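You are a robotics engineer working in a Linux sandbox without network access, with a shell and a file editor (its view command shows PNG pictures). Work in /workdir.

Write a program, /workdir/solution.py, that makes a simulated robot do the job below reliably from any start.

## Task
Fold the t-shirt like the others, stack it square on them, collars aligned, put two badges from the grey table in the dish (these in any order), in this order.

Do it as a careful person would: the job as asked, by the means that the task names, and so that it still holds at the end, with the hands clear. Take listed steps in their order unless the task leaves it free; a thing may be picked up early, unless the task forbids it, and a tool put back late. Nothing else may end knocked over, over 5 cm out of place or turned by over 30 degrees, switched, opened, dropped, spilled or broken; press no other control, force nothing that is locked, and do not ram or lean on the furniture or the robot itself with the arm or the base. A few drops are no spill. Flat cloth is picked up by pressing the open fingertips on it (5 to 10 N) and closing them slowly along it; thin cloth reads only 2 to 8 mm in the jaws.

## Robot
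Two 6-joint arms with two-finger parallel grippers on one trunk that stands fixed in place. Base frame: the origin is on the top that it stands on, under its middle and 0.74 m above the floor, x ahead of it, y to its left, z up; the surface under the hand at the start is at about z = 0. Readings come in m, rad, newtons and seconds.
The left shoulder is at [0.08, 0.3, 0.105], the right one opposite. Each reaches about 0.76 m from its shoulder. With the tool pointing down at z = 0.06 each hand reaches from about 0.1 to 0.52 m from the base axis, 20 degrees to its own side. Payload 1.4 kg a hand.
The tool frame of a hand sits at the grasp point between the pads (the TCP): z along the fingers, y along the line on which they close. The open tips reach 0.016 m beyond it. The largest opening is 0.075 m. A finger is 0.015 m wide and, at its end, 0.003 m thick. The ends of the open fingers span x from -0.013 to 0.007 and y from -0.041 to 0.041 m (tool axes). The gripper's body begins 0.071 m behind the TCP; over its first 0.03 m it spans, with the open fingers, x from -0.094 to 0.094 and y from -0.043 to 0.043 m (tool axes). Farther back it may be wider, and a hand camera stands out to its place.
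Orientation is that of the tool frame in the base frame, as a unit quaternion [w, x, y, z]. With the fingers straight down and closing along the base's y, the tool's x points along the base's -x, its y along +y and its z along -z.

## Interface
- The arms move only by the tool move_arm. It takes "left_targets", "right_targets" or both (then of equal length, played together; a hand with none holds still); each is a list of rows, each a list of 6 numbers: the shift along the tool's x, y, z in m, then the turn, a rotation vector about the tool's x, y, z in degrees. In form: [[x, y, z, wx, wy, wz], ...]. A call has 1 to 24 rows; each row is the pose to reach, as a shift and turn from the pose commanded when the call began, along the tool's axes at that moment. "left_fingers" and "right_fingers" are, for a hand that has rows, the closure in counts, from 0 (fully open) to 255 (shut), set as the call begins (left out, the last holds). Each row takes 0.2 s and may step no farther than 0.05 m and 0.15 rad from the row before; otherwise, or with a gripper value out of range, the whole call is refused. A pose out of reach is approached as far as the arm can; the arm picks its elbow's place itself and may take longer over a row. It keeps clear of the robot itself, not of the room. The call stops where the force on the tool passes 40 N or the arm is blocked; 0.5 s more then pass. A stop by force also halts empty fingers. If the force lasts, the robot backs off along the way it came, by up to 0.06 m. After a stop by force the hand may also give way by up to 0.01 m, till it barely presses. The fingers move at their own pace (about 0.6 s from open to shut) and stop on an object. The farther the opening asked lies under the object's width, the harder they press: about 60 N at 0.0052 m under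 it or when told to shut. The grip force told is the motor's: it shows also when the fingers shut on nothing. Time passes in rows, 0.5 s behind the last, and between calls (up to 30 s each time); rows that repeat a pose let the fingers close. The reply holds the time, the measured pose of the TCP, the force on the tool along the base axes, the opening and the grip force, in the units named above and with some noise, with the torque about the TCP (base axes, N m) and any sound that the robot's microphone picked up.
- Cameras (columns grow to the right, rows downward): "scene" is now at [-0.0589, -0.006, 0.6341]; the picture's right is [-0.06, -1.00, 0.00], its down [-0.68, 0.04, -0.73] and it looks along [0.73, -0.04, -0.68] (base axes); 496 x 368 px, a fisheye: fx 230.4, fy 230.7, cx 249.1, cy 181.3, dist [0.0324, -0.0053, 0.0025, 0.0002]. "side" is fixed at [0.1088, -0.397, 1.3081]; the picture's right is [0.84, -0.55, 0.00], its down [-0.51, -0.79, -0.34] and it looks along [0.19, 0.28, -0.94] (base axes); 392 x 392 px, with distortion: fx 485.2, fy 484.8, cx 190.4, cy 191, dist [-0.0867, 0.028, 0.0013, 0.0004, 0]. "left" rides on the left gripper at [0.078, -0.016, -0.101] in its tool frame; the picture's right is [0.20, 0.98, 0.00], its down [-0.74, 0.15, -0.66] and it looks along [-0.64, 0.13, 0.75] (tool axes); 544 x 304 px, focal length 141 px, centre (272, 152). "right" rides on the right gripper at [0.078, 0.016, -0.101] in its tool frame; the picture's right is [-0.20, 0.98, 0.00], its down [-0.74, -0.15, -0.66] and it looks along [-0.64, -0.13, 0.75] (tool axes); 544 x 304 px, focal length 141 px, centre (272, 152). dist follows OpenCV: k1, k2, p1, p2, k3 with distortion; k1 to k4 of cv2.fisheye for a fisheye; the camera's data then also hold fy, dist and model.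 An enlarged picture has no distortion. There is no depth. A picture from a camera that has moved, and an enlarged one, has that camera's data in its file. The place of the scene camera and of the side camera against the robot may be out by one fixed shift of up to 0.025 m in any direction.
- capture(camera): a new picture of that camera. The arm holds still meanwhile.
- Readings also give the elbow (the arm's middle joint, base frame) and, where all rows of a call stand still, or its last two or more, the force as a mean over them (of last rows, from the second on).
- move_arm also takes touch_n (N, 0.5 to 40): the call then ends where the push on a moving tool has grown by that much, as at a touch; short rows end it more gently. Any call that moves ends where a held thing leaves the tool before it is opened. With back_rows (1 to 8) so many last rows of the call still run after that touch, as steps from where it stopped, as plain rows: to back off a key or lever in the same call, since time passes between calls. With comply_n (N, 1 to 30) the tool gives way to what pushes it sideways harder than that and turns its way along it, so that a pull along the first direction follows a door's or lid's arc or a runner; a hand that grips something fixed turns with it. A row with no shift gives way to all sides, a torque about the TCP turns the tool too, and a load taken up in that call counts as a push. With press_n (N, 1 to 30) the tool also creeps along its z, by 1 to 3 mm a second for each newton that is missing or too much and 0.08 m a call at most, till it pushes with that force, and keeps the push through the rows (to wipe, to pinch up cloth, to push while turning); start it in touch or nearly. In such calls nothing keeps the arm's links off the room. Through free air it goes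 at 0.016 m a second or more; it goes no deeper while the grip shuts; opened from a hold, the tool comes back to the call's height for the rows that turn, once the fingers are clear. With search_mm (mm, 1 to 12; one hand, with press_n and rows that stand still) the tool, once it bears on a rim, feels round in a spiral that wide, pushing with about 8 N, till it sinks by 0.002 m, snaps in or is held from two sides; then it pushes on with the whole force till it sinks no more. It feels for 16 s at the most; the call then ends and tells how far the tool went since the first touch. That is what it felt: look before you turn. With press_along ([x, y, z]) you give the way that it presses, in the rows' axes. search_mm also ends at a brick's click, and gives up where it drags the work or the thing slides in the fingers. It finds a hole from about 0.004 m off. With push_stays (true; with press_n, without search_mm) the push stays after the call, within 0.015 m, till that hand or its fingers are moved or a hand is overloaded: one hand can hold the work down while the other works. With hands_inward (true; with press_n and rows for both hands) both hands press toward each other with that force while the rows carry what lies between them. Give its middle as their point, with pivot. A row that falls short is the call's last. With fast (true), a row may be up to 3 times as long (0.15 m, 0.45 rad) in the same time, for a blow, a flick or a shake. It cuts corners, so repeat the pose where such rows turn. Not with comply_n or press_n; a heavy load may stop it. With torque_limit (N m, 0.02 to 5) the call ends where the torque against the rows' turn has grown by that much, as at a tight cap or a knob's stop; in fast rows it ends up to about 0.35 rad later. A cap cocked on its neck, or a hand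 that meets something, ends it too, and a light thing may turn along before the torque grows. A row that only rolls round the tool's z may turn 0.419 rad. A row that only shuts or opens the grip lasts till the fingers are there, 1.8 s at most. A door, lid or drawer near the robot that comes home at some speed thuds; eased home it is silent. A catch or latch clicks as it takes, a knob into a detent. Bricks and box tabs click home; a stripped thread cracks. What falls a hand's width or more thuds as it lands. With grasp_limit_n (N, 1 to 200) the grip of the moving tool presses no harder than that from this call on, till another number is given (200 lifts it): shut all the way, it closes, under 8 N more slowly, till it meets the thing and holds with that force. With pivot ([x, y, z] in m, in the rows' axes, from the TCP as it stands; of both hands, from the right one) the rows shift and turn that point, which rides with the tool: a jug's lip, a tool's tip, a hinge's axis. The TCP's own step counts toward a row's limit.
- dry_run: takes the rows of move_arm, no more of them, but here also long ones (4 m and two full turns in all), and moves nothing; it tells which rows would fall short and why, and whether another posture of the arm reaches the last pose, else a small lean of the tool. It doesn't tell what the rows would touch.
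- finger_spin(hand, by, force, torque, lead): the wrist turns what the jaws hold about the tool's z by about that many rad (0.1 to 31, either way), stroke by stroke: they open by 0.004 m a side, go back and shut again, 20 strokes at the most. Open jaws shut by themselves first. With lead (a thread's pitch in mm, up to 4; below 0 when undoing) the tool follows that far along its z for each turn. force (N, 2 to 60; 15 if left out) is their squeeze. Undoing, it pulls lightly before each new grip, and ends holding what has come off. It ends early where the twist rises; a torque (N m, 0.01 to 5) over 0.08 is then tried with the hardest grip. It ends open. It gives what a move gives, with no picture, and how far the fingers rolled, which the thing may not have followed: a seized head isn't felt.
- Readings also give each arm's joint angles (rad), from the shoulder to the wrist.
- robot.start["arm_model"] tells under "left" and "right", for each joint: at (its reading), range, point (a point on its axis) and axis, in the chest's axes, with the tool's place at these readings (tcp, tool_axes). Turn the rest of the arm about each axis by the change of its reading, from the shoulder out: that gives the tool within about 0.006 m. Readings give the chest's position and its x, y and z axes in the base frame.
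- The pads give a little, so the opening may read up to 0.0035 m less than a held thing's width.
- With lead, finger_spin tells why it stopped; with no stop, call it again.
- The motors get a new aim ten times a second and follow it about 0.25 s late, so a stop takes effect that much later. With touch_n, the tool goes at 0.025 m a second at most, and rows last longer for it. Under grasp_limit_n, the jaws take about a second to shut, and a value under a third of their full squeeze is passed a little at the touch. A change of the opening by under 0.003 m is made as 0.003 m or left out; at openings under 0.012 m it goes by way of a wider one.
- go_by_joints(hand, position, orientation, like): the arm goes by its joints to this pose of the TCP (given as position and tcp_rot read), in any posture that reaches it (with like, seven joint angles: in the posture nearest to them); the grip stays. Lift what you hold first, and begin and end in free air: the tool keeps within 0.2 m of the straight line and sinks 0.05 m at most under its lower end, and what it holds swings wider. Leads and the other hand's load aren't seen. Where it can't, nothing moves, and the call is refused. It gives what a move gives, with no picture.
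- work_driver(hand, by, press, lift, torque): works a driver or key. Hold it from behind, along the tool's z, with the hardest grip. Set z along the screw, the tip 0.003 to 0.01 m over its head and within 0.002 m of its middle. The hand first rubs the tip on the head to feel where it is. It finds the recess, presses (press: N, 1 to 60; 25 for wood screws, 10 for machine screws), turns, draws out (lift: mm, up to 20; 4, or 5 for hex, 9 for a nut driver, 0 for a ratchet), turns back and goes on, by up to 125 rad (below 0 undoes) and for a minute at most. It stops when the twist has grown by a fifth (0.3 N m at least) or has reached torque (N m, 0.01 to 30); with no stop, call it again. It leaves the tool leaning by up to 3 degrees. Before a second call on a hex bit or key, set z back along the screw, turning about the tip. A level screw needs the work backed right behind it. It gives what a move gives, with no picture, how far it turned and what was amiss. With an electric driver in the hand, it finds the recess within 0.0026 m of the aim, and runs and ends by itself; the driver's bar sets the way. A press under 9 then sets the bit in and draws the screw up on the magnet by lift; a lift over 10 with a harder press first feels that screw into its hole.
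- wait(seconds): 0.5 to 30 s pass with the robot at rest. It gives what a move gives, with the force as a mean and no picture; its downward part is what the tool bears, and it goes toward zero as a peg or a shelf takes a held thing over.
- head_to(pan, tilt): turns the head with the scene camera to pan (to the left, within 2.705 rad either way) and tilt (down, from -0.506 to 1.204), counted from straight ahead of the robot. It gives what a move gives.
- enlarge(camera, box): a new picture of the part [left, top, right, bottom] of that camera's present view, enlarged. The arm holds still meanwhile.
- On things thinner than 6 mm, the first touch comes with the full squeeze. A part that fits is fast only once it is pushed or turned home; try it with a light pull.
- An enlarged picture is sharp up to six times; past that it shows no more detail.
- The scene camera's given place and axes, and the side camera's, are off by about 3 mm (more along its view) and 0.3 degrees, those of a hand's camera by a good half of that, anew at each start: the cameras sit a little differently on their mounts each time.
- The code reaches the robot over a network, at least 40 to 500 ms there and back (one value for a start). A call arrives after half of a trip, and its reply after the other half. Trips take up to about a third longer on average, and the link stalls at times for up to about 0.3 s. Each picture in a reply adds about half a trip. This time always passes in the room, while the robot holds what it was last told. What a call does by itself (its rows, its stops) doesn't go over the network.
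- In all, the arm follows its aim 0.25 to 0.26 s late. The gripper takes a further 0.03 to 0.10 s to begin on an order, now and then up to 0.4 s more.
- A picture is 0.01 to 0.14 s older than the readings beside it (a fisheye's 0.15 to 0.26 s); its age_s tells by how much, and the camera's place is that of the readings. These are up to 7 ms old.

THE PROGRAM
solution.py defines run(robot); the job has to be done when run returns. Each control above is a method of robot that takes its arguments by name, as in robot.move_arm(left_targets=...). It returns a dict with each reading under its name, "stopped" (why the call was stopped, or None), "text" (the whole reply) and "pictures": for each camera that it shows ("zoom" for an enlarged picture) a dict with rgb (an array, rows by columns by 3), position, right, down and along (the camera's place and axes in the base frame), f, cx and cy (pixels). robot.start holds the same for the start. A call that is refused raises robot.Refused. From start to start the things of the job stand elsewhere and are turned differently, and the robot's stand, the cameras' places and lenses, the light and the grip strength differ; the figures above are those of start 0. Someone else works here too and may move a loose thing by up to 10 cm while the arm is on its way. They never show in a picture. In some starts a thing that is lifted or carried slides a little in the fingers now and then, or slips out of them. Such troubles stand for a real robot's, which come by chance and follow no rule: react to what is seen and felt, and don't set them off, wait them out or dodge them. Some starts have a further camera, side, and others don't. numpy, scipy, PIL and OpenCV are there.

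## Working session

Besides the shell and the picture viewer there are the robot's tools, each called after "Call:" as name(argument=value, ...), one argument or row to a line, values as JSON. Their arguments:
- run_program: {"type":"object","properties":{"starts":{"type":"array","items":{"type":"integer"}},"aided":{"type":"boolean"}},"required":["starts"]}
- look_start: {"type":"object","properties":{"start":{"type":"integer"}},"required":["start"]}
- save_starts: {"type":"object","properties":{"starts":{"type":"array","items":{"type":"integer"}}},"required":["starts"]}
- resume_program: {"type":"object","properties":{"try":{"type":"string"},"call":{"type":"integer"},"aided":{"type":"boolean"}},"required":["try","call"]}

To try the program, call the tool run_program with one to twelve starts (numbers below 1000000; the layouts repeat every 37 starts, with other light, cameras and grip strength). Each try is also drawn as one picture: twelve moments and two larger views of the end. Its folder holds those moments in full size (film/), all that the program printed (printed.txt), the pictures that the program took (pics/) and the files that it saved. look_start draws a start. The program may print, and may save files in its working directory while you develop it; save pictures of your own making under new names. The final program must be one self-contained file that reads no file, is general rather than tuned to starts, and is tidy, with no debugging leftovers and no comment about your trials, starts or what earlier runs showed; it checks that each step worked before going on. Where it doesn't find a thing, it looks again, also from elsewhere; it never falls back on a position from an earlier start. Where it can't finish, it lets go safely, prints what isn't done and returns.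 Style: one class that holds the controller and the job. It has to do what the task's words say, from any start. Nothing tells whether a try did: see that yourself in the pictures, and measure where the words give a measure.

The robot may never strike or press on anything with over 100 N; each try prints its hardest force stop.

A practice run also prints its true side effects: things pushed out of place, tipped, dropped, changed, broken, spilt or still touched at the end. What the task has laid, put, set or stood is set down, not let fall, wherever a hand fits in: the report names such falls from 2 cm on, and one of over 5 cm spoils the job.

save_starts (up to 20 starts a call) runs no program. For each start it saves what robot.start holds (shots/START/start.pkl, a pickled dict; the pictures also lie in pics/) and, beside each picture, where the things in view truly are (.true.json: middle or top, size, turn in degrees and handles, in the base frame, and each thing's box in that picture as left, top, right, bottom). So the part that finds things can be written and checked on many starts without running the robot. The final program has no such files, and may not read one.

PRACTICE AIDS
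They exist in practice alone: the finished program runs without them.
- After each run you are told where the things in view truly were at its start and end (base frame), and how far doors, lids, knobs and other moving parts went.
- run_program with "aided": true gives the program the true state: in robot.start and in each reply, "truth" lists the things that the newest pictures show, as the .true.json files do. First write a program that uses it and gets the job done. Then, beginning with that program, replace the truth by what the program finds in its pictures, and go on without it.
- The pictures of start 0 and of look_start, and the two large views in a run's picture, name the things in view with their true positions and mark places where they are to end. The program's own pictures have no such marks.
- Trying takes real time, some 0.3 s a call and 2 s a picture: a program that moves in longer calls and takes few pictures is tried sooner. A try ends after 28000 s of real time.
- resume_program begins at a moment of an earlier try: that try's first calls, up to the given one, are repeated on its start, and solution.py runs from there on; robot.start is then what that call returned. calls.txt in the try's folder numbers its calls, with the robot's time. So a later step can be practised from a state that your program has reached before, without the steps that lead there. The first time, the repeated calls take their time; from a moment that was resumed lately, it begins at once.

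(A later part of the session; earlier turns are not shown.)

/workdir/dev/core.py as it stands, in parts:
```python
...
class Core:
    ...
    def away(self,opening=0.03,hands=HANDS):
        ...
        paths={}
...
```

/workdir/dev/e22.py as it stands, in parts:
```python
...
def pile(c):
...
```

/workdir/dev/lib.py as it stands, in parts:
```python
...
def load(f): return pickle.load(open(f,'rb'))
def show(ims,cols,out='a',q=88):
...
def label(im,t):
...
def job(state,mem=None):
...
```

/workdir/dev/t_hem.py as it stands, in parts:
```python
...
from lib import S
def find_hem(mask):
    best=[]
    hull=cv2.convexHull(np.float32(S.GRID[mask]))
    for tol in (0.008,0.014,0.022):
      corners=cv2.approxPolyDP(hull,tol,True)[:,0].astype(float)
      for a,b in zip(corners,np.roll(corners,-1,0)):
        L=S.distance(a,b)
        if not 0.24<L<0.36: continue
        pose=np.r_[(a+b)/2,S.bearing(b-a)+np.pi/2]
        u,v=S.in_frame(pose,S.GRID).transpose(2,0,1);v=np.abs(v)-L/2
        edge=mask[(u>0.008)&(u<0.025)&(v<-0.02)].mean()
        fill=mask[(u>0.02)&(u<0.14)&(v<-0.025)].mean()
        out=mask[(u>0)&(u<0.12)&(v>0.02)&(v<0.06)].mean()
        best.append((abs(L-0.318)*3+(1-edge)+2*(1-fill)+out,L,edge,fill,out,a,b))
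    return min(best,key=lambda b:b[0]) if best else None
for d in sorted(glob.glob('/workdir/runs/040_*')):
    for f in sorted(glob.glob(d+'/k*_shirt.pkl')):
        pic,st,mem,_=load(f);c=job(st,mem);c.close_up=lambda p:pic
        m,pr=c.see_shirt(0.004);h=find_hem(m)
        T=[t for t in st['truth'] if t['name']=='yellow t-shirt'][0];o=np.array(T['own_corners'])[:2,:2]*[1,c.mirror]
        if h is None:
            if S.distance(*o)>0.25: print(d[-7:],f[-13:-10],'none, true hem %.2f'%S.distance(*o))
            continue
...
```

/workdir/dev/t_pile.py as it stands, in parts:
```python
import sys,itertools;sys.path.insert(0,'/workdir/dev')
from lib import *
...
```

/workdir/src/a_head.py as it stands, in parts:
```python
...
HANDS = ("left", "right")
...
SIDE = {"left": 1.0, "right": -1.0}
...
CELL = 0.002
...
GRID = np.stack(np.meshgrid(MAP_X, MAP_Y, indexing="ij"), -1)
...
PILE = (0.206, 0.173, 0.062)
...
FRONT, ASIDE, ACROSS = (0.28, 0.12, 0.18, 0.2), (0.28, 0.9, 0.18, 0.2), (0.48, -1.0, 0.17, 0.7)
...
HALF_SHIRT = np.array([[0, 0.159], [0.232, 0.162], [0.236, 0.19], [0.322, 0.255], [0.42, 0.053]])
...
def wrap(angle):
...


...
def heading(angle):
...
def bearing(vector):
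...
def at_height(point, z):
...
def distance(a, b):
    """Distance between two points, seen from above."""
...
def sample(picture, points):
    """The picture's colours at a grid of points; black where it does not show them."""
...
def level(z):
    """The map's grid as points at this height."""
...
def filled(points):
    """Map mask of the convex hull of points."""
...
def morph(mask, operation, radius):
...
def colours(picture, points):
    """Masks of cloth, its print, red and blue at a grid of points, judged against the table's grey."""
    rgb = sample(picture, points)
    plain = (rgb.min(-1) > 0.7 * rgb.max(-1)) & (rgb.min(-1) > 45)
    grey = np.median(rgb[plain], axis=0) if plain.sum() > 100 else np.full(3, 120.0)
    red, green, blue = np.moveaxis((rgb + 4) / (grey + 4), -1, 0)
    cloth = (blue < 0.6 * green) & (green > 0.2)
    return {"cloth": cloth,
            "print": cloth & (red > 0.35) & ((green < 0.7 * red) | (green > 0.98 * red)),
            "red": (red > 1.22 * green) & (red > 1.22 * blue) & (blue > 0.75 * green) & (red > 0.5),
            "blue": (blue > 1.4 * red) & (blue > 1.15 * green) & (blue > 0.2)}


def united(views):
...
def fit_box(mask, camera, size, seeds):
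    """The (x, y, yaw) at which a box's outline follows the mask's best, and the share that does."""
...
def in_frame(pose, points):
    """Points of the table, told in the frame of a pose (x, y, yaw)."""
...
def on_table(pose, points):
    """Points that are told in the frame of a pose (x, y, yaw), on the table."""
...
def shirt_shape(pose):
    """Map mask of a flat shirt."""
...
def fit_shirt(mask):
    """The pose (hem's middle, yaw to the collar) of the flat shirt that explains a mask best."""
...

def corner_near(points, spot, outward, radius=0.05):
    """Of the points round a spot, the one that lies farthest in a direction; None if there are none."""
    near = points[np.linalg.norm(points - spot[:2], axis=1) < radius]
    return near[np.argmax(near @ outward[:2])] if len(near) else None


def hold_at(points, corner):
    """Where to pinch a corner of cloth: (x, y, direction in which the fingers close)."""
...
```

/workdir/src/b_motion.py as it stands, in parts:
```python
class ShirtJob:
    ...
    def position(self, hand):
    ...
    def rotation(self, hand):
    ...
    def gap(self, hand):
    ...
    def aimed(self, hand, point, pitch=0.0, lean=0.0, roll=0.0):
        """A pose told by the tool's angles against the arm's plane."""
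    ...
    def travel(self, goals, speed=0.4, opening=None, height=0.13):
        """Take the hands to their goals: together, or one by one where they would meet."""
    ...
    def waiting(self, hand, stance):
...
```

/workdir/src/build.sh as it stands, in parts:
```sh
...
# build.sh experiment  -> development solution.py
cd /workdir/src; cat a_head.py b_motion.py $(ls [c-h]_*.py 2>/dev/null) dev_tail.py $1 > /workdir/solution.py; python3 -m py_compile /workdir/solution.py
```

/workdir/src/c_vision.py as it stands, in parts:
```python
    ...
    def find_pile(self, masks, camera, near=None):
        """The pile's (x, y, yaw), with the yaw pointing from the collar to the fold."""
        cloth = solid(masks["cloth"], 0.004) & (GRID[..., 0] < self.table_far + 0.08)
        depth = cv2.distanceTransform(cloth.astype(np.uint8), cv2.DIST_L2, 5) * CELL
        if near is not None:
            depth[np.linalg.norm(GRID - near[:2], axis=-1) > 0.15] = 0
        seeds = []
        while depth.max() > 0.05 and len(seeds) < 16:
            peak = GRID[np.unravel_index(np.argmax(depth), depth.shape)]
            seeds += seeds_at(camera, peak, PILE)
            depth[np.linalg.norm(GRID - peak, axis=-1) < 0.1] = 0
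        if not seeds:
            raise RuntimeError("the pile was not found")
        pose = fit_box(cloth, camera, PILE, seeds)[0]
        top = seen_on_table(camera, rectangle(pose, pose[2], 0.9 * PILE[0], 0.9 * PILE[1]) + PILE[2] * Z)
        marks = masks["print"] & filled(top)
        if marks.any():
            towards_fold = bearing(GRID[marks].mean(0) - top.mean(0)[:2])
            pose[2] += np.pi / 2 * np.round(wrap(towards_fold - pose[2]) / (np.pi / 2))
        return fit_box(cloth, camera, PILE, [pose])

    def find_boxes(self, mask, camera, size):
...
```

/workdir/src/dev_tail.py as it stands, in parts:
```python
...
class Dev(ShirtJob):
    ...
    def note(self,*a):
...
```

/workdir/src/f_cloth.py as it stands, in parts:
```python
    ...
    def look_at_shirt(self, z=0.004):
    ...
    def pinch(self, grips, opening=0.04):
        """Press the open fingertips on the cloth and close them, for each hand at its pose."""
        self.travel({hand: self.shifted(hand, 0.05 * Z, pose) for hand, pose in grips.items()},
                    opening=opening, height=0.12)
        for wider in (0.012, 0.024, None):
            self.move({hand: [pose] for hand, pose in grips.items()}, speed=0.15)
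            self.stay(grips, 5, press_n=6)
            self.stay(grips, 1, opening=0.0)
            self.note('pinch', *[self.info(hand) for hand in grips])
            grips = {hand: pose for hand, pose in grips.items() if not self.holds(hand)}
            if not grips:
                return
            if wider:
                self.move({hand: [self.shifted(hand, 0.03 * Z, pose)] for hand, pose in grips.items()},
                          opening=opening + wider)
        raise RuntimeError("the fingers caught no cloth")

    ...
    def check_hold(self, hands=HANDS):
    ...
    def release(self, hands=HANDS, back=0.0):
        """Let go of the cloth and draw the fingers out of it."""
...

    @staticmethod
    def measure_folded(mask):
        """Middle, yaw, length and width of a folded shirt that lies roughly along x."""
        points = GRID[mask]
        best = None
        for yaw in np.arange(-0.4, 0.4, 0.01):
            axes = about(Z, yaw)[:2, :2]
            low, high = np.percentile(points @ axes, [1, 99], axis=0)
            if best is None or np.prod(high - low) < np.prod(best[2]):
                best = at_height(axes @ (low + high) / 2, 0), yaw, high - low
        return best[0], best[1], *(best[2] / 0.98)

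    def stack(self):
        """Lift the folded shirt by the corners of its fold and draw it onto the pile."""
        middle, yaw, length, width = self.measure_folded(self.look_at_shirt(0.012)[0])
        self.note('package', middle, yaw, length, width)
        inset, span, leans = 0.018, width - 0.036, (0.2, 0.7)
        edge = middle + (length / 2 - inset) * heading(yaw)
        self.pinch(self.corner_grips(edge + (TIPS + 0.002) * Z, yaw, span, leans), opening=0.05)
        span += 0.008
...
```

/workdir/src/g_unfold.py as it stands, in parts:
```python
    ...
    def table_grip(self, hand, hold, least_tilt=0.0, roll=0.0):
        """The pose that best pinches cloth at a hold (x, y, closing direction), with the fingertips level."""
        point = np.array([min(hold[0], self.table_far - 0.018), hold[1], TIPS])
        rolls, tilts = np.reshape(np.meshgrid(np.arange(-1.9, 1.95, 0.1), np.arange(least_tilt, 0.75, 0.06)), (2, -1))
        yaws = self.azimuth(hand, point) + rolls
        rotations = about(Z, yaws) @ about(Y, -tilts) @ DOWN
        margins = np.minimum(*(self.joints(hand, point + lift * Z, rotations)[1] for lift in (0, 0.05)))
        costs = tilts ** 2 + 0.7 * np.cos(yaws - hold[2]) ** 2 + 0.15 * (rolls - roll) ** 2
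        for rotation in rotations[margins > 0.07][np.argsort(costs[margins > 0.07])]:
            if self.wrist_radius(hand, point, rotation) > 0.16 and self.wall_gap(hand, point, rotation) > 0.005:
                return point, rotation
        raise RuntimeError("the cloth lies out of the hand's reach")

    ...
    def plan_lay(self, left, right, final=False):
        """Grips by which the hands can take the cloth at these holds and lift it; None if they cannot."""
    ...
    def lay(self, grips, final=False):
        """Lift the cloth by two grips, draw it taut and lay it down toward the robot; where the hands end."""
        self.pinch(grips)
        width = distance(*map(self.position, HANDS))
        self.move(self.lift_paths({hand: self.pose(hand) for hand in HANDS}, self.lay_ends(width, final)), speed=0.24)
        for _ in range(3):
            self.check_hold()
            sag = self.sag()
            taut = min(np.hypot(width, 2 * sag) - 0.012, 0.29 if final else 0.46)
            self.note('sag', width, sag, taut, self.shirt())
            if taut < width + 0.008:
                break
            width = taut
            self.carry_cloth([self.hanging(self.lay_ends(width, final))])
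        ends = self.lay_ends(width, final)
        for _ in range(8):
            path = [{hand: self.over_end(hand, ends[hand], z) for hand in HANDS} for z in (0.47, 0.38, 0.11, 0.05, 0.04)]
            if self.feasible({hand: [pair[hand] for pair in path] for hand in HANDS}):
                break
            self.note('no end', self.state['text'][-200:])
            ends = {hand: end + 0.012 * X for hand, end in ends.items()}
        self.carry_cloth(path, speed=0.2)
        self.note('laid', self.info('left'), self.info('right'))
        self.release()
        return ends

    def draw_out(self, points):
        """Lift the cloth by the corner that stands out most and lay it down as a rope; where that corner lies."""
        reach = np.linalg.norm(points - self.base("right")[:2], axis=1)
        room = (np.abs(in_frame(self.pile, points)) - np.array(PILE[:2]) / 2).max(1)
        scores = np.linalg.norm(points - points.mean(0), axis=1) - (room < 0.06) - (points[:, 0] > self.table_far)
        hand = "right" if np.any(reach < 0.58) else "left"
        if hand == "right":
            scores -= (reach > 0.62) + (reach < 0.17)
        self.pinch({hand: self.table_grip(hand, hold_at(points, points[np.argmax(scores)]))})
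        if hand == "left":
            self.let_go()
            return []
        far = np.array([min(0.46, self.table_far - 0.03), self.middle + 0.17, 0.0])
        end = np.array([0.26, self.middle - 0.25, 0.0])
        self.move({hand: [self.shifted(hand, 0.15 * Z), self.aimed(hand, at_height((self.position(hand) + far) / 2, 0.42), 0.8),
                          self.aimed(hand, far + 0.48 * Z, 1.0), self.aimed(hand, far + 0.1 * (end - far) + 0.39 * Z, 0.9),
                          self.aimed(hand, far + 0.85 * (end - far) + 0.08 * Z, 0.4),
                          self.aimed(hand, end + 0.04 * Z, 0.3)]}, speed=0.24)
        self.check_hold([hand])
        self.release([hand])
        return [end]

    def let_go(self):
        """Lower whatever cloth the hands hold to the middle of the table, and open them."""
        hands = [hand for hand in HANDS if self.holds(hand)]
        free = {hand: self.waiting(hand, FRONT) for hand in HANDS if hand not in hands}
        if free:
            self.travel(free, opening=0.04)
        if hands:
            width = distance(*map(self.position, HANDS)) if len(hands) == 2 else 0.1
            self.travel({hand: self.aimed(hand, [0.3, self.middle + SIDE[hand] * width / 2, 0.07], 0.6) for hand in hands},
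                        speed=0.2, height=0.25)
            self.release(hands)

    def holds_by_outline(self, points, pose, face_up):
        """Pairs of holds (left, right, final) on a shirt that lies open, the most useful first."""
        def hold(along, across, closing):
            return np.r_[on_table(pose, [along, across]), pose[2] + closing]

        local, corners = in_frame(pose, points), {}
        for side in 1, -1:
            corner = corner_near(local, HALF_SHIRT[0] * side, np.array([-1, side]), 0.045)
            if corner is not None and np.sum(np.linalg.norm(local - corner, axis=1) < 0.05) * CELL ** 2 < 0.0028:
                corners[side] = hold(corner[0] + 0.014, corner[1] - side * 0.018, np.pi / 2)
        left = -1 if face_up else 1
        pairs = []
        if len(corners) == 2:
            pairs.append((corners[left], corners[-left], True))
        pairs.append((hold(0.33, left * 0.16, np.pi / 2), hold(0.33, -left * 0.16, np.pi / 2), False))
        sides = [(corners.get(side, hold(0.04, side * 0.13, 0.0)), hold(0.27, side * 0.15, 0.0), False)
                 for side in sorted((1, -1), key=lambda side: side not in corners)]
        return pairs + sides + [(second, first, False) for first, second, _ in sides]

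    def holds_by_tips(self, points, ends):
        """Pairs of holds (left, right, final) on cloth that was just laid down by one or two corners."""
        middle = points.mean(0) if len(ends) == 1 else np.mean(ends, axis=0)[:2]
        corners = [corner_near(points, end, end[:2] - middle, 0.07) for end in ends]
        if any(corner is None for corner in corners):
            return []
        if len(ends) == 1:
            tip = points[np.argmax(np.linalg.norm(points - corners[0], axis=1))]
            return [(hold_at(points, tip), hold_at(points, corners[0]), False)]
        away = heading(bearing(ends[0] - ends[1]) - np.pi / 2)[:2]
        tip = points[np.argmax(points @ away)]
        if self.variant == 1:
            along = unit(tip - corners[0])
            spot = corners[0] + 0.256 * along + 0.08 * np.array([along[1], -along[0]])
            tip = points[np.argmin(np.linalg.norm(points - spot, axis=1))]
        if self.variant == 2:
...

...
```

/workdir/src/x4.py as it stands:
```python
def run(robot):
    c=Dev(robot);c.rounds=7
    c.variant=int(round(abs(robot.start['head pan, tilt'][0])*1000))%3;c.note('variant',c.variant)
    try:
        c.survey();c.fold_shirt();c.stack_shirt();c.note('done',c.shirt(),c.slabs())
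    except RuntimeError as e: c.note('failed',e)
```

View /workdir/v/a.jpg

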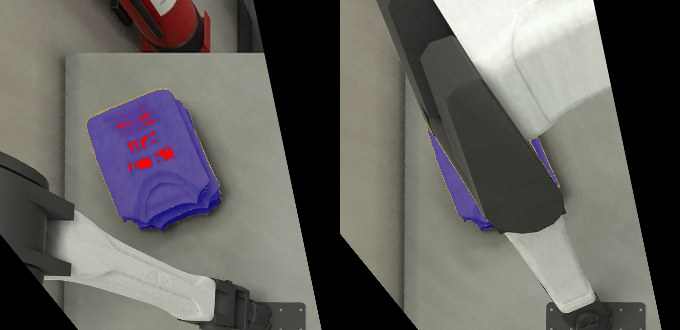

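```bash
cd /workdir/src; cat > ../dev/ed.py <<'E'
import re
def sub(f,old,new,n=1):
    s=open('/workdir/src/'+f).read();assert old in s,(f,old[:60]);open('/workdir/src/'+f,'w').write(s.replace(old,new) if n==0 else s.replace(old,new,n))
def func(f,name,new):
    """replace a def (method or function) by new text"""
    s=open('/workdir/src/'+f).read()
    m=re.search(r'^( *)(@staticmethod\n *)?def %s\(.*?(?=^\1(?:def |@)|\Z)'%name,s,re.S|re.M);assert m,name
    old=m.group(0);tail=old[len(old.rstrip('\n')):]
    open('/workdir/src/'+f,'w').write(s[:m.start()]+(new.strip('\n')+tail if new else '')+s[m.end():])
E
cat > /tmp/e.py <<'E'
import sys;sys.path.insert(0,'/workdir/dev')
from ed import *
sub('a_head.py','''    return {"cloth": cloth,
            "print": cloth & (red > 0.35) & ((green < 0.7 * red) | (green > 0.98 * red)),''','''    hue = green / red / (np.median((green / red)[cloth]) if cloth.any() else 1)
    lit = morph(cloth, cv2.MORPH_ERODE, 0.004) & (red > 0.6 * (np.median(red[cloth]) if cloth.any() else 1))
    return {"cloth": cloth,
            "print": lit & ((hue < 0.89) | (hue > 1.1)),''')
sub('a_head.py','''def corner_near(''','''def find_hem(mask):
    """Pose (middle, yaw into the cloth) and length of a hem with two free corners; None if none shows."""
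    hull = cv2.convexHull(np.float32(GRID[mask]))
    least, hem = 0.15, None
    for tolerance in 0.008, 0.014, 0.022:
        corners = cv2.approxPolyDP(hull, tolerance, True)[:, 0].astype(float)
        for start, end in zip(corners, np.roll(corners, -1, 0)):
            length = distance(start, end)
            flaw = 3 * abs(length - 2 * HALF_SHIRT[0, 1])
            if flaw < least:
                pose = np.r_[(start + end) / 2, bearing(end - start) + np.pi / 2]
                depth, across = np.moveaxis(in_frame(pose, GRID), -1, 0)
                beyond = np.abs(across) - length / 2
                flaw += np.mean(~mask[(depth > 0.008) & (depth < 0.025) & (beyond < -0.02)])
                flaw += 2 * np.mean(~mask[(depth > 0.02) & (depth < 0.14) & (beyond < -0.025)])
                flaw += np.mean(mask[(depth > 0) & (depth < 0.12) & (beyond > 0.02) & (beyond < 0.06)])
                if flaw < least:
                    least, hem = flaw, (pose, length)
    return hem


def corner_near(''')
sub('c_vision.py','''        marks = masks["print"] & filled(top)
        if marks.any():
            towards_fold = bearing(GRID[marks].mean(0) - top.mean(0)[:2])
            pose[2] += np.pi / 2 * np.round(wrap(towards_fold - pose[2]) / (np.pi / 2))
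        return fit_box(cloth, camera, PILE, [pose])
''','''        marks = masks["print"] & filled(top)
        towards_fold = GRID[marks].mean(0) - top.mean(0)[:2] if marks.any() else np.zeros(2)
        fits = [fit_box(cloth, camera, PILE, [pose + [0, 0, quarter * np.pi / 2]]) for quarter in range(4)]
        return max(fits, key=lambda fit: fit[1] + 10 * towards_fold @ heading(fit[0][2])[:2])
''')
sub('f_cloth.py','if not self.holds(hand)}','if not 0.0012 < self.gap(hand) < 0.02}')
sub('g_unfold.py','''                return point, rotation
        raise''','''                return point - at_height(0.008 * rotation[:, 2], 0), rotation
        raise''')
sub('g_unfold.py','''        for _ in range(3):
            self.check_hold()
            sag = self.sag()
            taut = min(np.hypot(width, 2 * sag) - 0.012, 0.29 if final else 0.46)
            self.note('sag', width, sag, taut, self.shirt())
            if taut < width + 0.008:
                break
            width = taut
''','''        for _ in range(4):
            self.check_hold()
            sag = self.sag()
            taut = min(width + 0.65 * sag, 0.29 if final else 0.45)
            self.note('sag', width, sag, taut)
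            if taut < width + 0.02 - 0.012 * final:
                break
            width = taut
''')
sub('g_unfold.py','''        scores = np.linalg.norm(points - points.mean(0), axis=1) - (room < 0.06) - (points[:, 0] > self.table_far)
''','''        scores = np.linalg.norm(points - points.mean(0), axis=1) - 0.6 * points[:, 1]
        scores -= (room < 0.06) | (points[:, 0] > self.table_far)
''')
sub('g_unfold.py','scores -= (reach > 0.62) + (reach < 0.17)','scores -= (reach > 0.61) | (reach < 0.17)')
func('g_unfold.py','let_go','''
    def let_go(self):
        """Lower whatever cloth the hands hold to the table, and open them."""
        hands = [hand for hand in HANDS if self.holds(hand)]
        if hands and all(self.position(hand)[2] < 0.08 for hand in hands):
            self.release(hands)
            hands = []
        free = {hand: self.waiting(hand, FRONT) for hand in HANDS if hand not in hands}
        if free:
            self.travel(free, opening=0.04)
        if hands:
            width = min(distance(*map(self.position, HANDS)), 0.3) if len(hands) == 2 else 0.1
            self.travel({hand: self.aimed(hand, [0.28, self.middle + SIDE[hand] * width / 2, 0.06], 0.6) for hand in hands},
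                        speed=0.2, height=0.2)
            self.release(hands)
''')
func('g_unfold.py','holds_by_outline','''
    @staticmethod
    def holds_by_hem(pose, length, face_up, kinds):
        """Choices of holds (left, right, kind) on a shirt whose hem lies at a pose.

        Hem and shoulders go to the hands in the way that ends with the print down; a side serves to turn the shirt.
        """
        def hold(along, side, closing):
            return np.r_[on_table(pose, [along, side * (length / 2 - 0.018)]), pose[2] + closing]

        left = -1 if face_up else 1
        pairs = {"hem": [(hold(0.014, left, np.pi / 2), hold(0.014, -left, np.pi / 2))],
                 "shoulders": [(hold(0.3, left, np.pi / 2), hold(0.3, -left, np.pi / 2))],
                 "side": [(hold(0.02, side, 0.0), hold(0.3, side, 0.0))[::order] for order in (1, -1) for side in (1, -1)]}
        return [(*pair, kind) for kind in kinds for pair in pairs[kind]]
''')
func('g_unfold.py','holds_by_tips','''
    @staticmethod
    def holds_by_tips(points, ends):
        """Choices of holds on cloth that was just laid down: the newer held corner and the tip farthest away."""
        middle = points.mean(0) if len(ends) == 1 else np.mean(ends, axis=0)[:2]
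        choices = []
        for end in ends[::-1]:
            corner = corner_near(points, end, end[:2] - middle, 0.08)
            if corner is not None:
                if len(ends) == 1:
                    tip = points[np.argmax(np.linalg.norm(points - corner, axis=1))]
                else:
                    tip = points[np.argmax(np.abs((points - middle) @ heading(bearing(ends[0] - ends[1]) + np.pi / 2)[:2]))]
                holds = [hold_at(points, corner), hold_at(points, tip)]
                kinds = ["new right", "new left"]
                orders = (1, -1) if corner[1] > tip[1] else (-1, 1)
                choices += [(*holds[::order], kinds[order < 0]) for order in orders]
        return choices
''')
func('g_unfold.py','unfold','''
    def lies_ready(self, shirt, pose, strict):
        """Whether the shirt lies flat where it can be folded."""
        local = in_frame(pose, GRID[shirt])
        shape = shirt_shape(pose) & (GRID[..., 0] < self.table_far)
        cover = np.sum(shirt & shape) / shape.sum()
        sleeves = min(local[:, 1].max(), -local[:, 1].min())
        self.note('ready?', cover, sleeves, np.ptp(local[:, 0]))
        return (cover > (0.89 if strict else 0.84) and sleeves > (0.215 if strict else 0.16) and abs(wrap(pose[2])) < 0.25
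                and abs(pose[1] - self.middle) < 0.05 and 0.06 < pose[0] < self.table_far - 0.33)

    def unfold(self):
        """Lay the shirt down by ever better corners, till it lies flat and face down with its hem near; its pose."""
        ends, laid = [], []
        for _ in range(self.rounds):
            shirt, marks = self.look_at_shirt()
            points, hem = GRID[shirt], find_hem(shirt)
            pose, match = fit_shirt(shirt)
            spread = match > 0.45 and shirt.sum() > 0.78 * shirt_shape(pose).sum()
            face_up = marks.sum() * CELL ** 2 > 0.0008
            self.note('fit', pose, match, shirt.sum() * CELL ** 2, marks.sum() * CELL ** 2, hem and hem[0], hem and hem[1])
            if spread and hem and not face_up and self.lies_ready(shirt, pose, laid.count("hem") < 3):
                return pose
            if hem and ends and not spread and all(abs(in_frame(hem[0], end)[0]) < 0.05 for end in ends):
                hem = None
            choices = []
            if hem and spread:
                again = laid[-2:] == ["hem", "hem"] or laid[-1:] == ["hem"] and in_frame(hem[0], pose)[0] < -0.03
                choices = self.holds_by_hem(*hem, face_up, ["hem", "shoulders", "side"][again:])
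            elif hem:
                choices = self.holds_by_hem(*hem, face_up, ["hem"]) + self.holds_by_hem(*hem, not face_up, ["hem"])
            elif spread and laid[-1:] == ["hem"]:
                choices = self.holds_by_hem(pose, 2 * HALF_SHIRT[0, 1], face_up, ["shoulders", "side"])
            if ends and not (len(laid) > 4 and all(kind.startswith("new") for kind in laid[-5:])):
                choices += self.holds_by_tips(points, ends)
            try:
                for left, right, kind in choices:
                    grips = self.plan_lay(left, right, kind == "hem")
                    self.note('pair', left, right, kind, grips is not None)
                    if grips:
                        ends = list(self.lay(grips, kind == "hem").values())[::-1 if kind == "new left" else 1]
                        break
                else:
                    ends, kind = self.draw_out(points), "rope"
            except RuntimeError as error:
                self.note('trouble', error)
                self.let_go()
                ends, kind = [], "failed"
            laid.append(kind)
        raise RuntimeError("the shirt could not be laid flat")
''')
E
python3 /tmp/e.py; sed -i 's/c.rounds=7/c.rounds=8/; /variant/d' x4.py; ./build.sh x4.py; cd ../dev; cat t_pile.py | head -30; cat > t_pr.py <<'E'
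from lib import *
ims=[]
for f in ['040_start0/k04_pile','040_start30/k18_shirt','040_start30/k20_shirt','040_start30/k22_shirt','040_start23/k20_shirt','040_start21/k20_shirt','040_start2/k21_shirt','040_start25/k23_shirt','040_start20/k20_shirt','040_start34/k12_shirt']:
    pic,st,mem,_=load('/workdir/runs/%s.pkl'%f);m=S.colours(pic,S.level(0));im=S.sample(pic,S.level(0));im[m['print']]=[255,0,255]
    im=im[30:300,40:340] if 'pile' in f else im[30:300,285:585]
    ims.append(label(im,'%.4f'%(m['print'][:,350:].sum()*4e-6)))
show(ims,5,'a')
for d in sorted(glob.glob('/workdir/runs/040_*')):
    fs=sorted(glob.glob(d+'/k0[45]_pile.pkl'));L=[load(f) for f in fs];pic,st,mem,_=L[0];c=job(st,mem)
    if c.pile[1]<0.33: L=L[:1]
    print(d[-7:],np.round(c.pile,2),[np.round(x,2) for x in c.find_pile(S.united([S.colours(l[0],S.level(0)) for l in L]),pic['position'],c.pile)])
E
python3 t_pr.py
```

```text
import sys,itertools;sys.path.insert(0,'/workdir/dev')
from lib import *
from lay import truth
D=[]
for d in sorted(glob.glob('runs/029_*')+glob.glob('runs/039_*')):
    s=int(d.split('start')[1]);T=[t for t in truth(s) if t['name'].startswith('folded')];tp=np.mean([[*t['centre'][:2],np.radians(t['yaw']-90)] for t in T],0)
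    K=[load(f) for f in sorted(glob.glob(d+'/k*.pkl'))[:6]]
    if '029' in d:
        c=job(K[0][1]);it=iter([K[1][0],K[2][0]]);c.close_up=lambda p:next(it);c.calibrate();P=[c.placed(K[i][0],c.camera_shift) for i in (0,4,5)]
    else: P=[k[0] for k in K[:3]]
    m=S.solid(np.any([S.colours(p,S.level(0))['cloth'] for p in P],0),0.004);D.append((s,m,P[0]['position'],tp))
    if '039' in d and s in(13,7,3):
        D.append((s,S.solid(S.colours(K[3][0],S.level(0))['cloth'],0.004),K[3][0]['position'],tp))
for size in [(0.208,0.174,0.062),(0.204,0.172,0.062),(0.2,0.172,0.062),(0.204,0.176,0.06),(0.2,0.17,0.064)]:
    E=[];Q=[]
    for s,m,cam,tp in D:
        p,q=S.fit_box(m,cam,size,[tp+[0,0,a] for a in(-0.3,0,0.3)]);E.append((p-tp)*[1,np.sign(tp[1]),np.sign(tp[1])]);Q.append(q)
    E=np.array(E);print(size,E.mean(0).round(3),E.std(0).round(3),np.abs(E).max(0).round(3),np.mean(Q).round(2),np.min(Q))
_start0 [0.35 0.47 0.39] [array([0.35, 0.47, 0.38]), np.float64(0.98)]
start13 [0.38 0.61 0.01] [array([0.38, 0.61, 0.03]), np.float64(1.0)]
_start2 [ 0.38  0.15 -0.16] [array([0.39, 0.15, 6.1 ]), np.float64(1.0)]
start20 [0.3  0.21 0.  ] [array([0.3 , 0.21, 0.02]), np.float64(1.0)]
start21 [ 0.17  0.56 -3.48] [array([0.17, 0.56, 2.81]), np.float64(1.0)]
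start22 [ 0.23  0.61 -0.47] [array([0.23, 0.61, 5.81]), np.float64(1.0)]
start23 [ 0.33  0.5  -0.09] [array([ 0.33,  0.51, -0.11]), np.float64(1.0)]
start25 [ 0.27  0.36 -3.34] [array([0.27, 0.36, 2.94]), np.float64(0.8)]
start30 [ 0.36  0.61 -0.51] [array([ 0.36,  0.61, -0.51]), np.float64(1.0)]
start34 [0.27 0.24 0.02] [array([0.27, 0.24, 0.01]), np.float64(1.0)]
_start7 [0.34 0.52 0.43] [array([0.34, 0.52, 0.43]), np.float64(1.0)]
_start9 [ 0.4   0.26 -0.53] [array([0.4 , 0.26, 5.72]), np.float64(1.0)]
```

View /workdir/v/a.jpg

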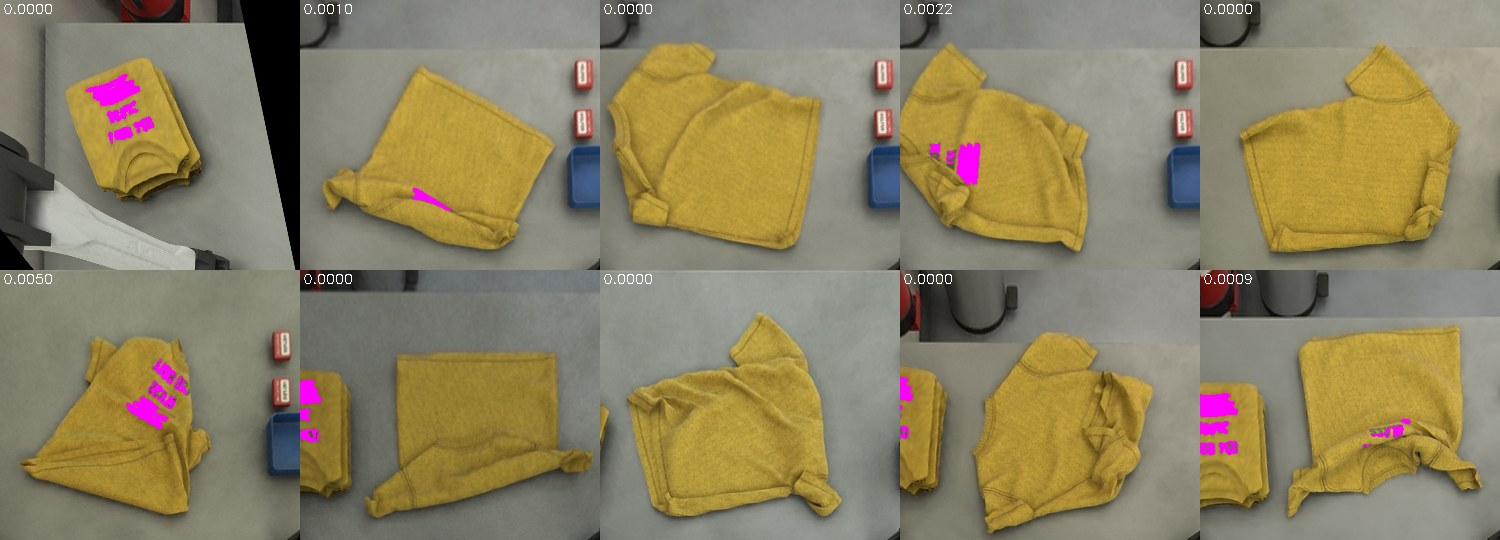

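```bash
cd /workdir; ls; ls src dev; wc -l src/*.py; cat src/a_head.py
```

```text
__pycache__
dev
pics
runs
shots
solution.py
src
start0
v
dev:
cal.py
core.py
e1.py
e10.py
e11.py
e12.py
e13.py
e14.py
e15.py
e16.py
e17.py
e18.py
e19.py
e2.py
e20.py
e21.py
e22.py
e3.py
e4.py
e5.py
e6.py
e7.py
e8.py
e9.py
ed.py
edges.py
fake.py
geo.py
heap.py
lay.py
lib.py
m.py
mont.py
mont2.py
o.py
reach.py
seq.py
summ.py
summ2.py
t2.py
t_fit.py
t_flow.py
t_hem.py
t_ik.py
t_lay.py
t_p0.py
t_pile.py
t_plan.py
t_plan2.py
t_plan3.py
t_pr.py
t_rigid.py
t_tpl.py
x11.py
x15.py
x9.py

src:
a_head.py
b_motion.py
build.sh
c_vision.py
d_things.py
dev_tail.py
e_pile.py
f_cloth.py
g_unfold.py
h_fold.py
x1.py
x2.py
x3.py
x4.py
x_survey.py
  302 src/a_head.py
  256 src/b_motion.py
  113 src/c_vision.py
  172 src/d_things.py
   32 src/dev_tail.py
  118 src/e_pile.py
  101 src/f_cloth.py
  242 src/g_unfold.py
   81 src/h_fold.py
    8 src/x1.py
   18 src/x2.py
    5 src/x3.py
    5 src/x4.py
   19 src/x_survey.py
 1472 total
"""Fold a t-shirt, stack it on the pile of folded ones and put two badges in the dish.

All planning is done in a frame in which the pile lies on the robot's left; where it lies on
the right, readings, pictures and commands are mirrored on their way in and out.
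"""
import itertools

import cv2
import numpy as np
from scipy import ndimage, optimize
from scipy.spatial.transform import Rotation

HANDS = ("left", "right")
OTHER = {"left": "right", "right": "left"}
SIDE = {"left": 1.0, "right": -1.0}
X, Y, Z = np.eye(3)
DOWN = np.diag([-1.0, 1.0, -1.0])

# The arms: joint ranges without the fixed joint, and the fingers' widest opening.
JOINT_LOW = np.array([-2.5, -1.536, 0.035, -1.536, 0.035, -2.059])
JOINT_HIGH = np.array([2.5, 2.059, 3.054, 1.536, 3.107, 2.059])
FULL_OPENING = 0.075
# Balls (x, y, z in the tool's axes, radius) round the camera, the gripper's body and the wrist.
HAND_BULK = np.array([[0.078, 0, -0.101, 0.03], [-0.05, 0, -0.09, 0.044], [-0.044, 0, -0.1665, 0.04],
                      [-0.044, 0, -0.24, 0.065]])
ROW_TIME = 0.2

# Pictures are redrawn as maps of the table on this grid of x (rows) and y (columns).
CELL = 0.002
MAP_X = np.arange(0.70, -0.12, -CELL)
MAP_Y = np.arange(0.85, -0.85, -CELL)
GRID = np.stack(np.meshgrid(MAP_X, MAP_Y, indexing="ij"), -1)
HEAD_TILT = 0.85
PLATE_HOLES = (0.06, 0.229)    # middle of the four bolt holes at the inner end of an arm's foot plate

# Length, width and height of the rigid things.
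TABLE_LENGTH = 1.195
PILE = (0.206, 0.173, 0.062)
DISH = (0.13, 0.11, 0.03)
BADGE = (0.054, 0.034, 0.016)

# Where the hands wait (radius, azimuth, height, pitch), to leave other parts of the table in view.
FRONT, ASIDE, ACROSS = (0.28, 0.12, 0.18, 0.2), (0.28, 0.9, 0.18, 0.2), (0.48, -1.0, 0.17, 0.7)
BEHIND = (0.28, 1.5, 0.18, 0.2)
WORK_WIDTH = 0.58               # of the strip of table that unfolding the shirt takes
PILE_MARGIN = 0.011             # by how much the pile's bulk passes the outline that it shows
PACKAGE_HEIGHT = 0.022          # of the folded shirt
TIPS = 0.024                    # height of the TCP when the open fingertips are about to touch

# The flat shirt's outline: from the hem's middle toward the collar, and across.
HALF_SHIRT = np.array([[0, 0.159], [0.232, 0.162], [0.236, 0.19], [0.322, 0.255], [0.42, 0.053]])
SHIRT = np.r_[HALF_SHIRT, [[0.408, 0]], HALF_SHIRT[::-1] * [1, -1]]
FOLD_LINE = 0.085               # of the side folds, from the shirt's middle
#CONSTANTS


def unit(vector):
    vector = np.asarray(vector, float)
    return vector / max(np.linalg.norm(vector), 1e-9)


def wrap(angle):
    return (angle + np.pi) % (2 * np.pi) - np.pi


def about(axis, angle):
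    """Rotation matrix (or matrices) about an axis."""
    return Rotation.from_rotvec(np.multiply.outer(angle, unit(axis))).as_matrix()


def heading(angle):
    return np.array([np.cos(angle), np.sin(angle), 0.0])


def bearing(vector):
    return np.arctan2(vector[1], vector[0])


def at_height(point, z):
    return np.array([point[0], point[1], z], float)


def distance(a, b):
    """Distance between two points, seen from above."""
    return float(np.hypot(a[0] - b[0], a[1] - b[1]))


def compose(pose, step):
    """Poses (x, y, yaw) reached by steps that are told in the poses' own frames."""
    cos, sin = np.cos(pose[..., 2]), np.sin(pose[..., 2])
    return np.stack([pose[..., 0] + cos * step[..., 0] - sin * step[..., 1],
                     pose[..., 1] + sin * step[..., 0] + cos * step[..., 1], pose[..., 2] + step[..., 2]], -1)


def project(picture, points):
    """Pixel coordinates of points in a pinhole or fisheye picture."""
    rays = np.asarray(points, float) - picture["position"]
    x, y, z = (rays @ picture[axis] for axis in ("right", "down", "along"))
    if picture.get("model") == "fisheye":
        radius = np.maximum(np.hypot(x, y), 1e-9)
        angle = np.arctan2(radius, z)
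        scale = angle * np.polyval([*picture["dist"][3::-1], 1.0], angle ** 2) / radius
    else:
        scale = 1 / np.maximum(z, 1e-3)
    return np.stack([x * scale * picture["f"] + picture["cx"],
                     y * scale * picture.get("fy", picture["f"]) + picture["cy"]], -1)


def sample(picture, points):
    """The picture's colours at a grid of points; black where it does not show them."""
    pixels = project(picture, points).astype(np.float32) - 0.5
    return cv2.remap(picture["rgb"], pixels[..., 0], pixels[..., 1], cv2.INTER_LINEAR).astype(np.float32)


def level(z):
    """The map's grid as points at this height."""
    return np.dstack([GRID, np.full(GRID.shape[:2], z)])


def cells(points):
    """Map coordinates (column, row) of points."""
    points = np.asarray(points, float)
    return np.stack([MAP_Y[0] - points[..., 1], MAP_X[0] - points[..., 0]], -1) / CELL


def filled(points):
    """Map mask of the convex hull of points."""
    mask = np.zeros(GRID.shape[:2], np.uint8)
    cv2.fillConvexPoly(mask, cv2.convexHull(np.round(cells(points)).astype(np.int32)), 1)
    return mask > 0


def disc(radius):
    size = 2 * int(round(radius / CELL)) + 1
    return cv2.getStructuringElement(cv2.MORPH_ELLIPSE, (size, size))


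def morph(mask, operation, radius):
    return cv2.morphologyEx(mask.astype(np.uint8), operation, disc(radius)) > 0


def blobs(mask):
    """The connected parts of a mask, largest first."""
    count, labels, stats, _ = cv2.connectedComponentsWithStats(mask.astype(np.uint8))
    return [labels == 1 + k for k in np.argsort(-stats[1:, cv2.CC_STAT_AREA])[:min(count - 1, 12)]]


def rectangle(centre, yaw, length, width):
    """Corners of a level rectangle whose length lies along the yaw."""
    along, across = heading(yaw) * length / 2, heading(yaw + np.pi / 2) * width / 2
    return at_height(centre, 0) + np.array([along + across, along - across, -along - across, across - along])


def colours(picture, points):
    """Masks of cloth, its print, red and blue at a grid of points, judged against the table's grey."""
    rgb = sample(picture, points)
    plain = (rgb.min(-1) > 0.7 * rgb.max(-1)) & (rgb.min(-1) > 45)
    grey = np.median(rgb[plain], axis=0) if plain.sum() > 100 else np.full(3, 120.0)
    red, green, blue = np.moveaxis((rgb + 4) / (grey + 4), -1, 0)
    cloth = (blue < 0.6 * green) & (green > 0.2)
    hue = green / red / (np.median((green / red)[cloth]) if cloth.any() else 1)
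    lit = morph(cloth, cv2.MORPH_ERODE, 0.004) & (red > 0.6 * (np.median(red[cloth]) if cloth.any() else 1))
    return {"cloth": cloth,
            "print": lit & ((hue < 0.89) | (hue > 1.1)),
            "red": (red > 1.22 * green) & (red > 1.22 * blue) & (blue > 0.75 * green) & (red > 0.5),
            "blue": (blue > 1.4 * red) & (blue > 1.15 * green) & (blue > 0.2)}


def united(views):
    return {name: np.any([view[name] for view in views], axis=0) for name in views[0]}


def solid(mask, radius):
    """The mask with its specks taken out and its cracks and holes filled."""
    return morph(ndimage.binary_fill_holes(morph(mask, cv2.MORPH_CLOSE, radius)), cv2.MORPH_OPEN, 0.004)


def seen_on_table(camera, points):
    """Where raised points appear on a map of the table."""
    return camera + (points - camera) * camera[2] / (camera[2] - points[..., 2:])


def box_shadow(camera, pose, size, margin=0.0):
    """Map mask of what a box at (x, y, yaw) covers, seen from the camera."""
    corners = rectangle(pose, pose[2], size[0] + 2 * margin, size[1] + 2 * margin)
    return filled(np.r_[corners, seen_on_table(camera, corners + size[2] * Z)])


def fit_box(mask, camera, size, seeds):
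    """The (x, y, yaw) at which a box's outline follows the mask's best, and the share that does."""
    inside = mask.astype(np.uint8)
    depth = CELL * (cv2.distanceTransform(inside, cv2.DIST_L2, 5) - cv2.distanceTransform(1 - inside, cv2.DIST_L2, 5))
    shares = np.linspace(0.14, 0.86, 10)[:, None]
    rounding = 0.009 * (size[2] > DISH[2])

    def misfit(pose):
        corners = rectangle(pose, pose[2], *size[:2])
        outline = []
        for start, end in zip(corners, np.roll(corners, -1, 0)):
            middle = (start + end) / 2
            faces_camera = (camera - middle) @ (middle - at_height(pose, 0)) > 0
            edge = start + (end - start) * shares
            outline.append(seen_on_table(camera, edge + (rounding if faces_camera else size[2] - rounding) * Z))
        return ndimage.map_coordinates(depth, cells(np.concatenate(outline)).T[::-1], order=1, mode="nearest")

    fits = [optimize.least_squares(misfit, seed, loss="cauchy", f_scale=0.005, x_scale=[1, 1, 10], max_nfev=25)
            for seed in seeds]
    best = min(fits, key=lambda fit: fit.cost)
    return best.x, float(np.mean(np.abs(best.fun) < 0.004 + 0.02 * size[0]))


def edge_strength(rgb, ignored):
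    """For each row of a strip of the map, how strongly a straight edge runs across most of it."""
    smooth = np.log(cv2.blur(rgb, (9, 3)) + 10)
    steps = np.where(ignored[2:-2, :, None], np.nan, smooth[4:] - smooth[:-4])
    steps[:, 0] = 0
    tint = steps[..., 2] - steps[..., 0]
    return np.pad(np.abs(np.nanmedian(steps.mean(-1), axis=1)) + 3 * np.abs(np.nanmedian(tint, axis=1)), 2)


def seeds_at(camera, spot, size):
    """First guesses at the pose of a box whose middle shows at this spot of the map."""
    middle = camera[:2] + (spot - camera[:2]) * (1 - size[2] / 2 / camera[2])
    return [np.r_[middle, yaw] for yaw in np.arange(4) * np.pi / 4]



def in_frame(pose, points):
    """Points of the table, told in the frame of a pose (x, y, yaw)."""
    return (np.asarray(points)[..., :2] - pose[:2]) @ about(Z, pose[2])[:2, :2]


def on_table(pose, points):
    """Points that are told in the frame of a pose (x, y, yaw), on the table."""
    return np.asarray(points, float) @ about(Z, -pose[2])[:2, :2] + pose[:2]


def shirt_shape(pose):
    """Map mask of a flat shirt."""
    mask = np.zeros(GRID.shape[:2], np.uint8)
    return cv2.fillPoly(mask, [np.round(cells(on_table(pose, SHIRT))).astype(np.int32)], 1) > 0


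def fit_shirt(mask):
    """The pose (hem's middle, yaw to the collar) of the flat shirt that explains a mask best."""
    step, reach, pivot = 3, 52, np.array([0.22, 0.0])
    inside = mask.astype(np.uint8)
    depth = CELL * (cv2.distanceTransform(inside, cv2.DIST_L2, 5) - cv2.distanceTransform(1 - inside, cv2.DIST_L2, 5))
    area, rim = (np.pad(layer[::step, ::step].astype(np.float32), reach)
                 for layer in (mask / mask[::step, ::step].sum(), np.exp(-(depth / 0.01) ** 2)))
    best = (-np.inf, None)
    for yaw in np.arange(-np.pi, np.pi, np.pi / 45):
        corners = on_table(np.array([0, 0, yaw]), SHIRT - pivot)
        polygon = [np.round(reach - corners[:, ::-1] / (step * CELL)).astype(np.int32)]
        body, edge = np.zeros((2, 2 * reach + 1, 2 * reach + 1), np.float32)
        cv2.fillPoly(body, polygon, 1)
        cv2.polylines(edge, polygon, True, 1)
        scores = 2 * cv2.matchTemplate(area, body, cv2.TM_CCORR) + cv2.matchTemplate(rim, edge / edge.sum(), cv2.TM_CCORR)
        if scores.max() > best[0]:
            middle = GRID[::step, ::step][np.unravel_index(np.argmax(scores), scores.shape)]
            best = scores.max(), np.r_[on_table(np.r_[middle, yaw], -pivot), yaw]
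    outline = np.concatenate([np.linspace(start, end, int(distance(start, end) / 0.01), endpoint=False)
                              for start, end in zip(SHIRT, np.roll(SHIRT, -1, 0))])

    def misfit(pose):
        return ndimage.map_coordinates(depth, cells(on_table(pose, outline)).T[::-1], order=1, mode="nearest")

    fit = optimize.least_squares(misfit, best[1], loss="cauchy", f_scale=0.005, x_scale=[1, 1, 5], max_nfev=20)
    return fit.x, float(np.mean(np.abs(fit.fun) < 0.01))


def find_hem(mask):
    """Pose (middle, yaw into the cloth) and length of a hem with two free corners; None if none shows."""
    hull = cv2.convexHull(np.float32(GRID[mask]))
    least, hem = 0.15, None
    for tolerance in 0.008, 0.014, 0.022:
        corners = cv2.approxPolyDP(hull, tolerance, True)[:, 0].astype(float)
        for start, end in zip(corners, np.roll(corners, -1, 0)):
            length = distance(start, end)
            flaw = 3 * abs(length - 2 * HALF_SHIRT[0, 1])
            if flaw < least:
                pose = np.r_[(start + end) / 2, bearing(end - start) + np.pi / 2]
                depth, across = np.moveaxis(in_frame(pose, GRID), -1, 0)
                beyond = np.abs(across) - length / 2
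                flaw += np.mean(~mask[(depth > 0.008) & (depth < 0.025) & (beyond < -0.02)])
                flaw += 2 * np.mean(~mask[(depth > 0.02) & (depth < 0.14) & (beyond < -0.025)])
                flaw += np.mean(mask[(depth > 0) & (depth < 0.12) & (beyond > 0.02) & (beyond < 0.06)])
                if flaw < least:
                    least, hem = flaw, (pose, length)
    return hem


def corner_near(points, spot, outward, radius=0.05):
    """Of the points round a spot, the one that lies farthest in a direction; None if there are none."""
    near = points[np.linalg.norm(points - spot[:2], axis=1) < radius]
    return near[np.argmax(near @ outward[:2])] if len(near) else None


def hold_at(points, corner):
    """Where to pinch a corner of cloth: (x, y, direction in which the fingers close)."""
    spot = points[np.linalg.norm(points - corner, axis=1) < 0.036].mean(0)
    return np.r_[spot, bearing(corner - spot) + np.pi / 2]
```

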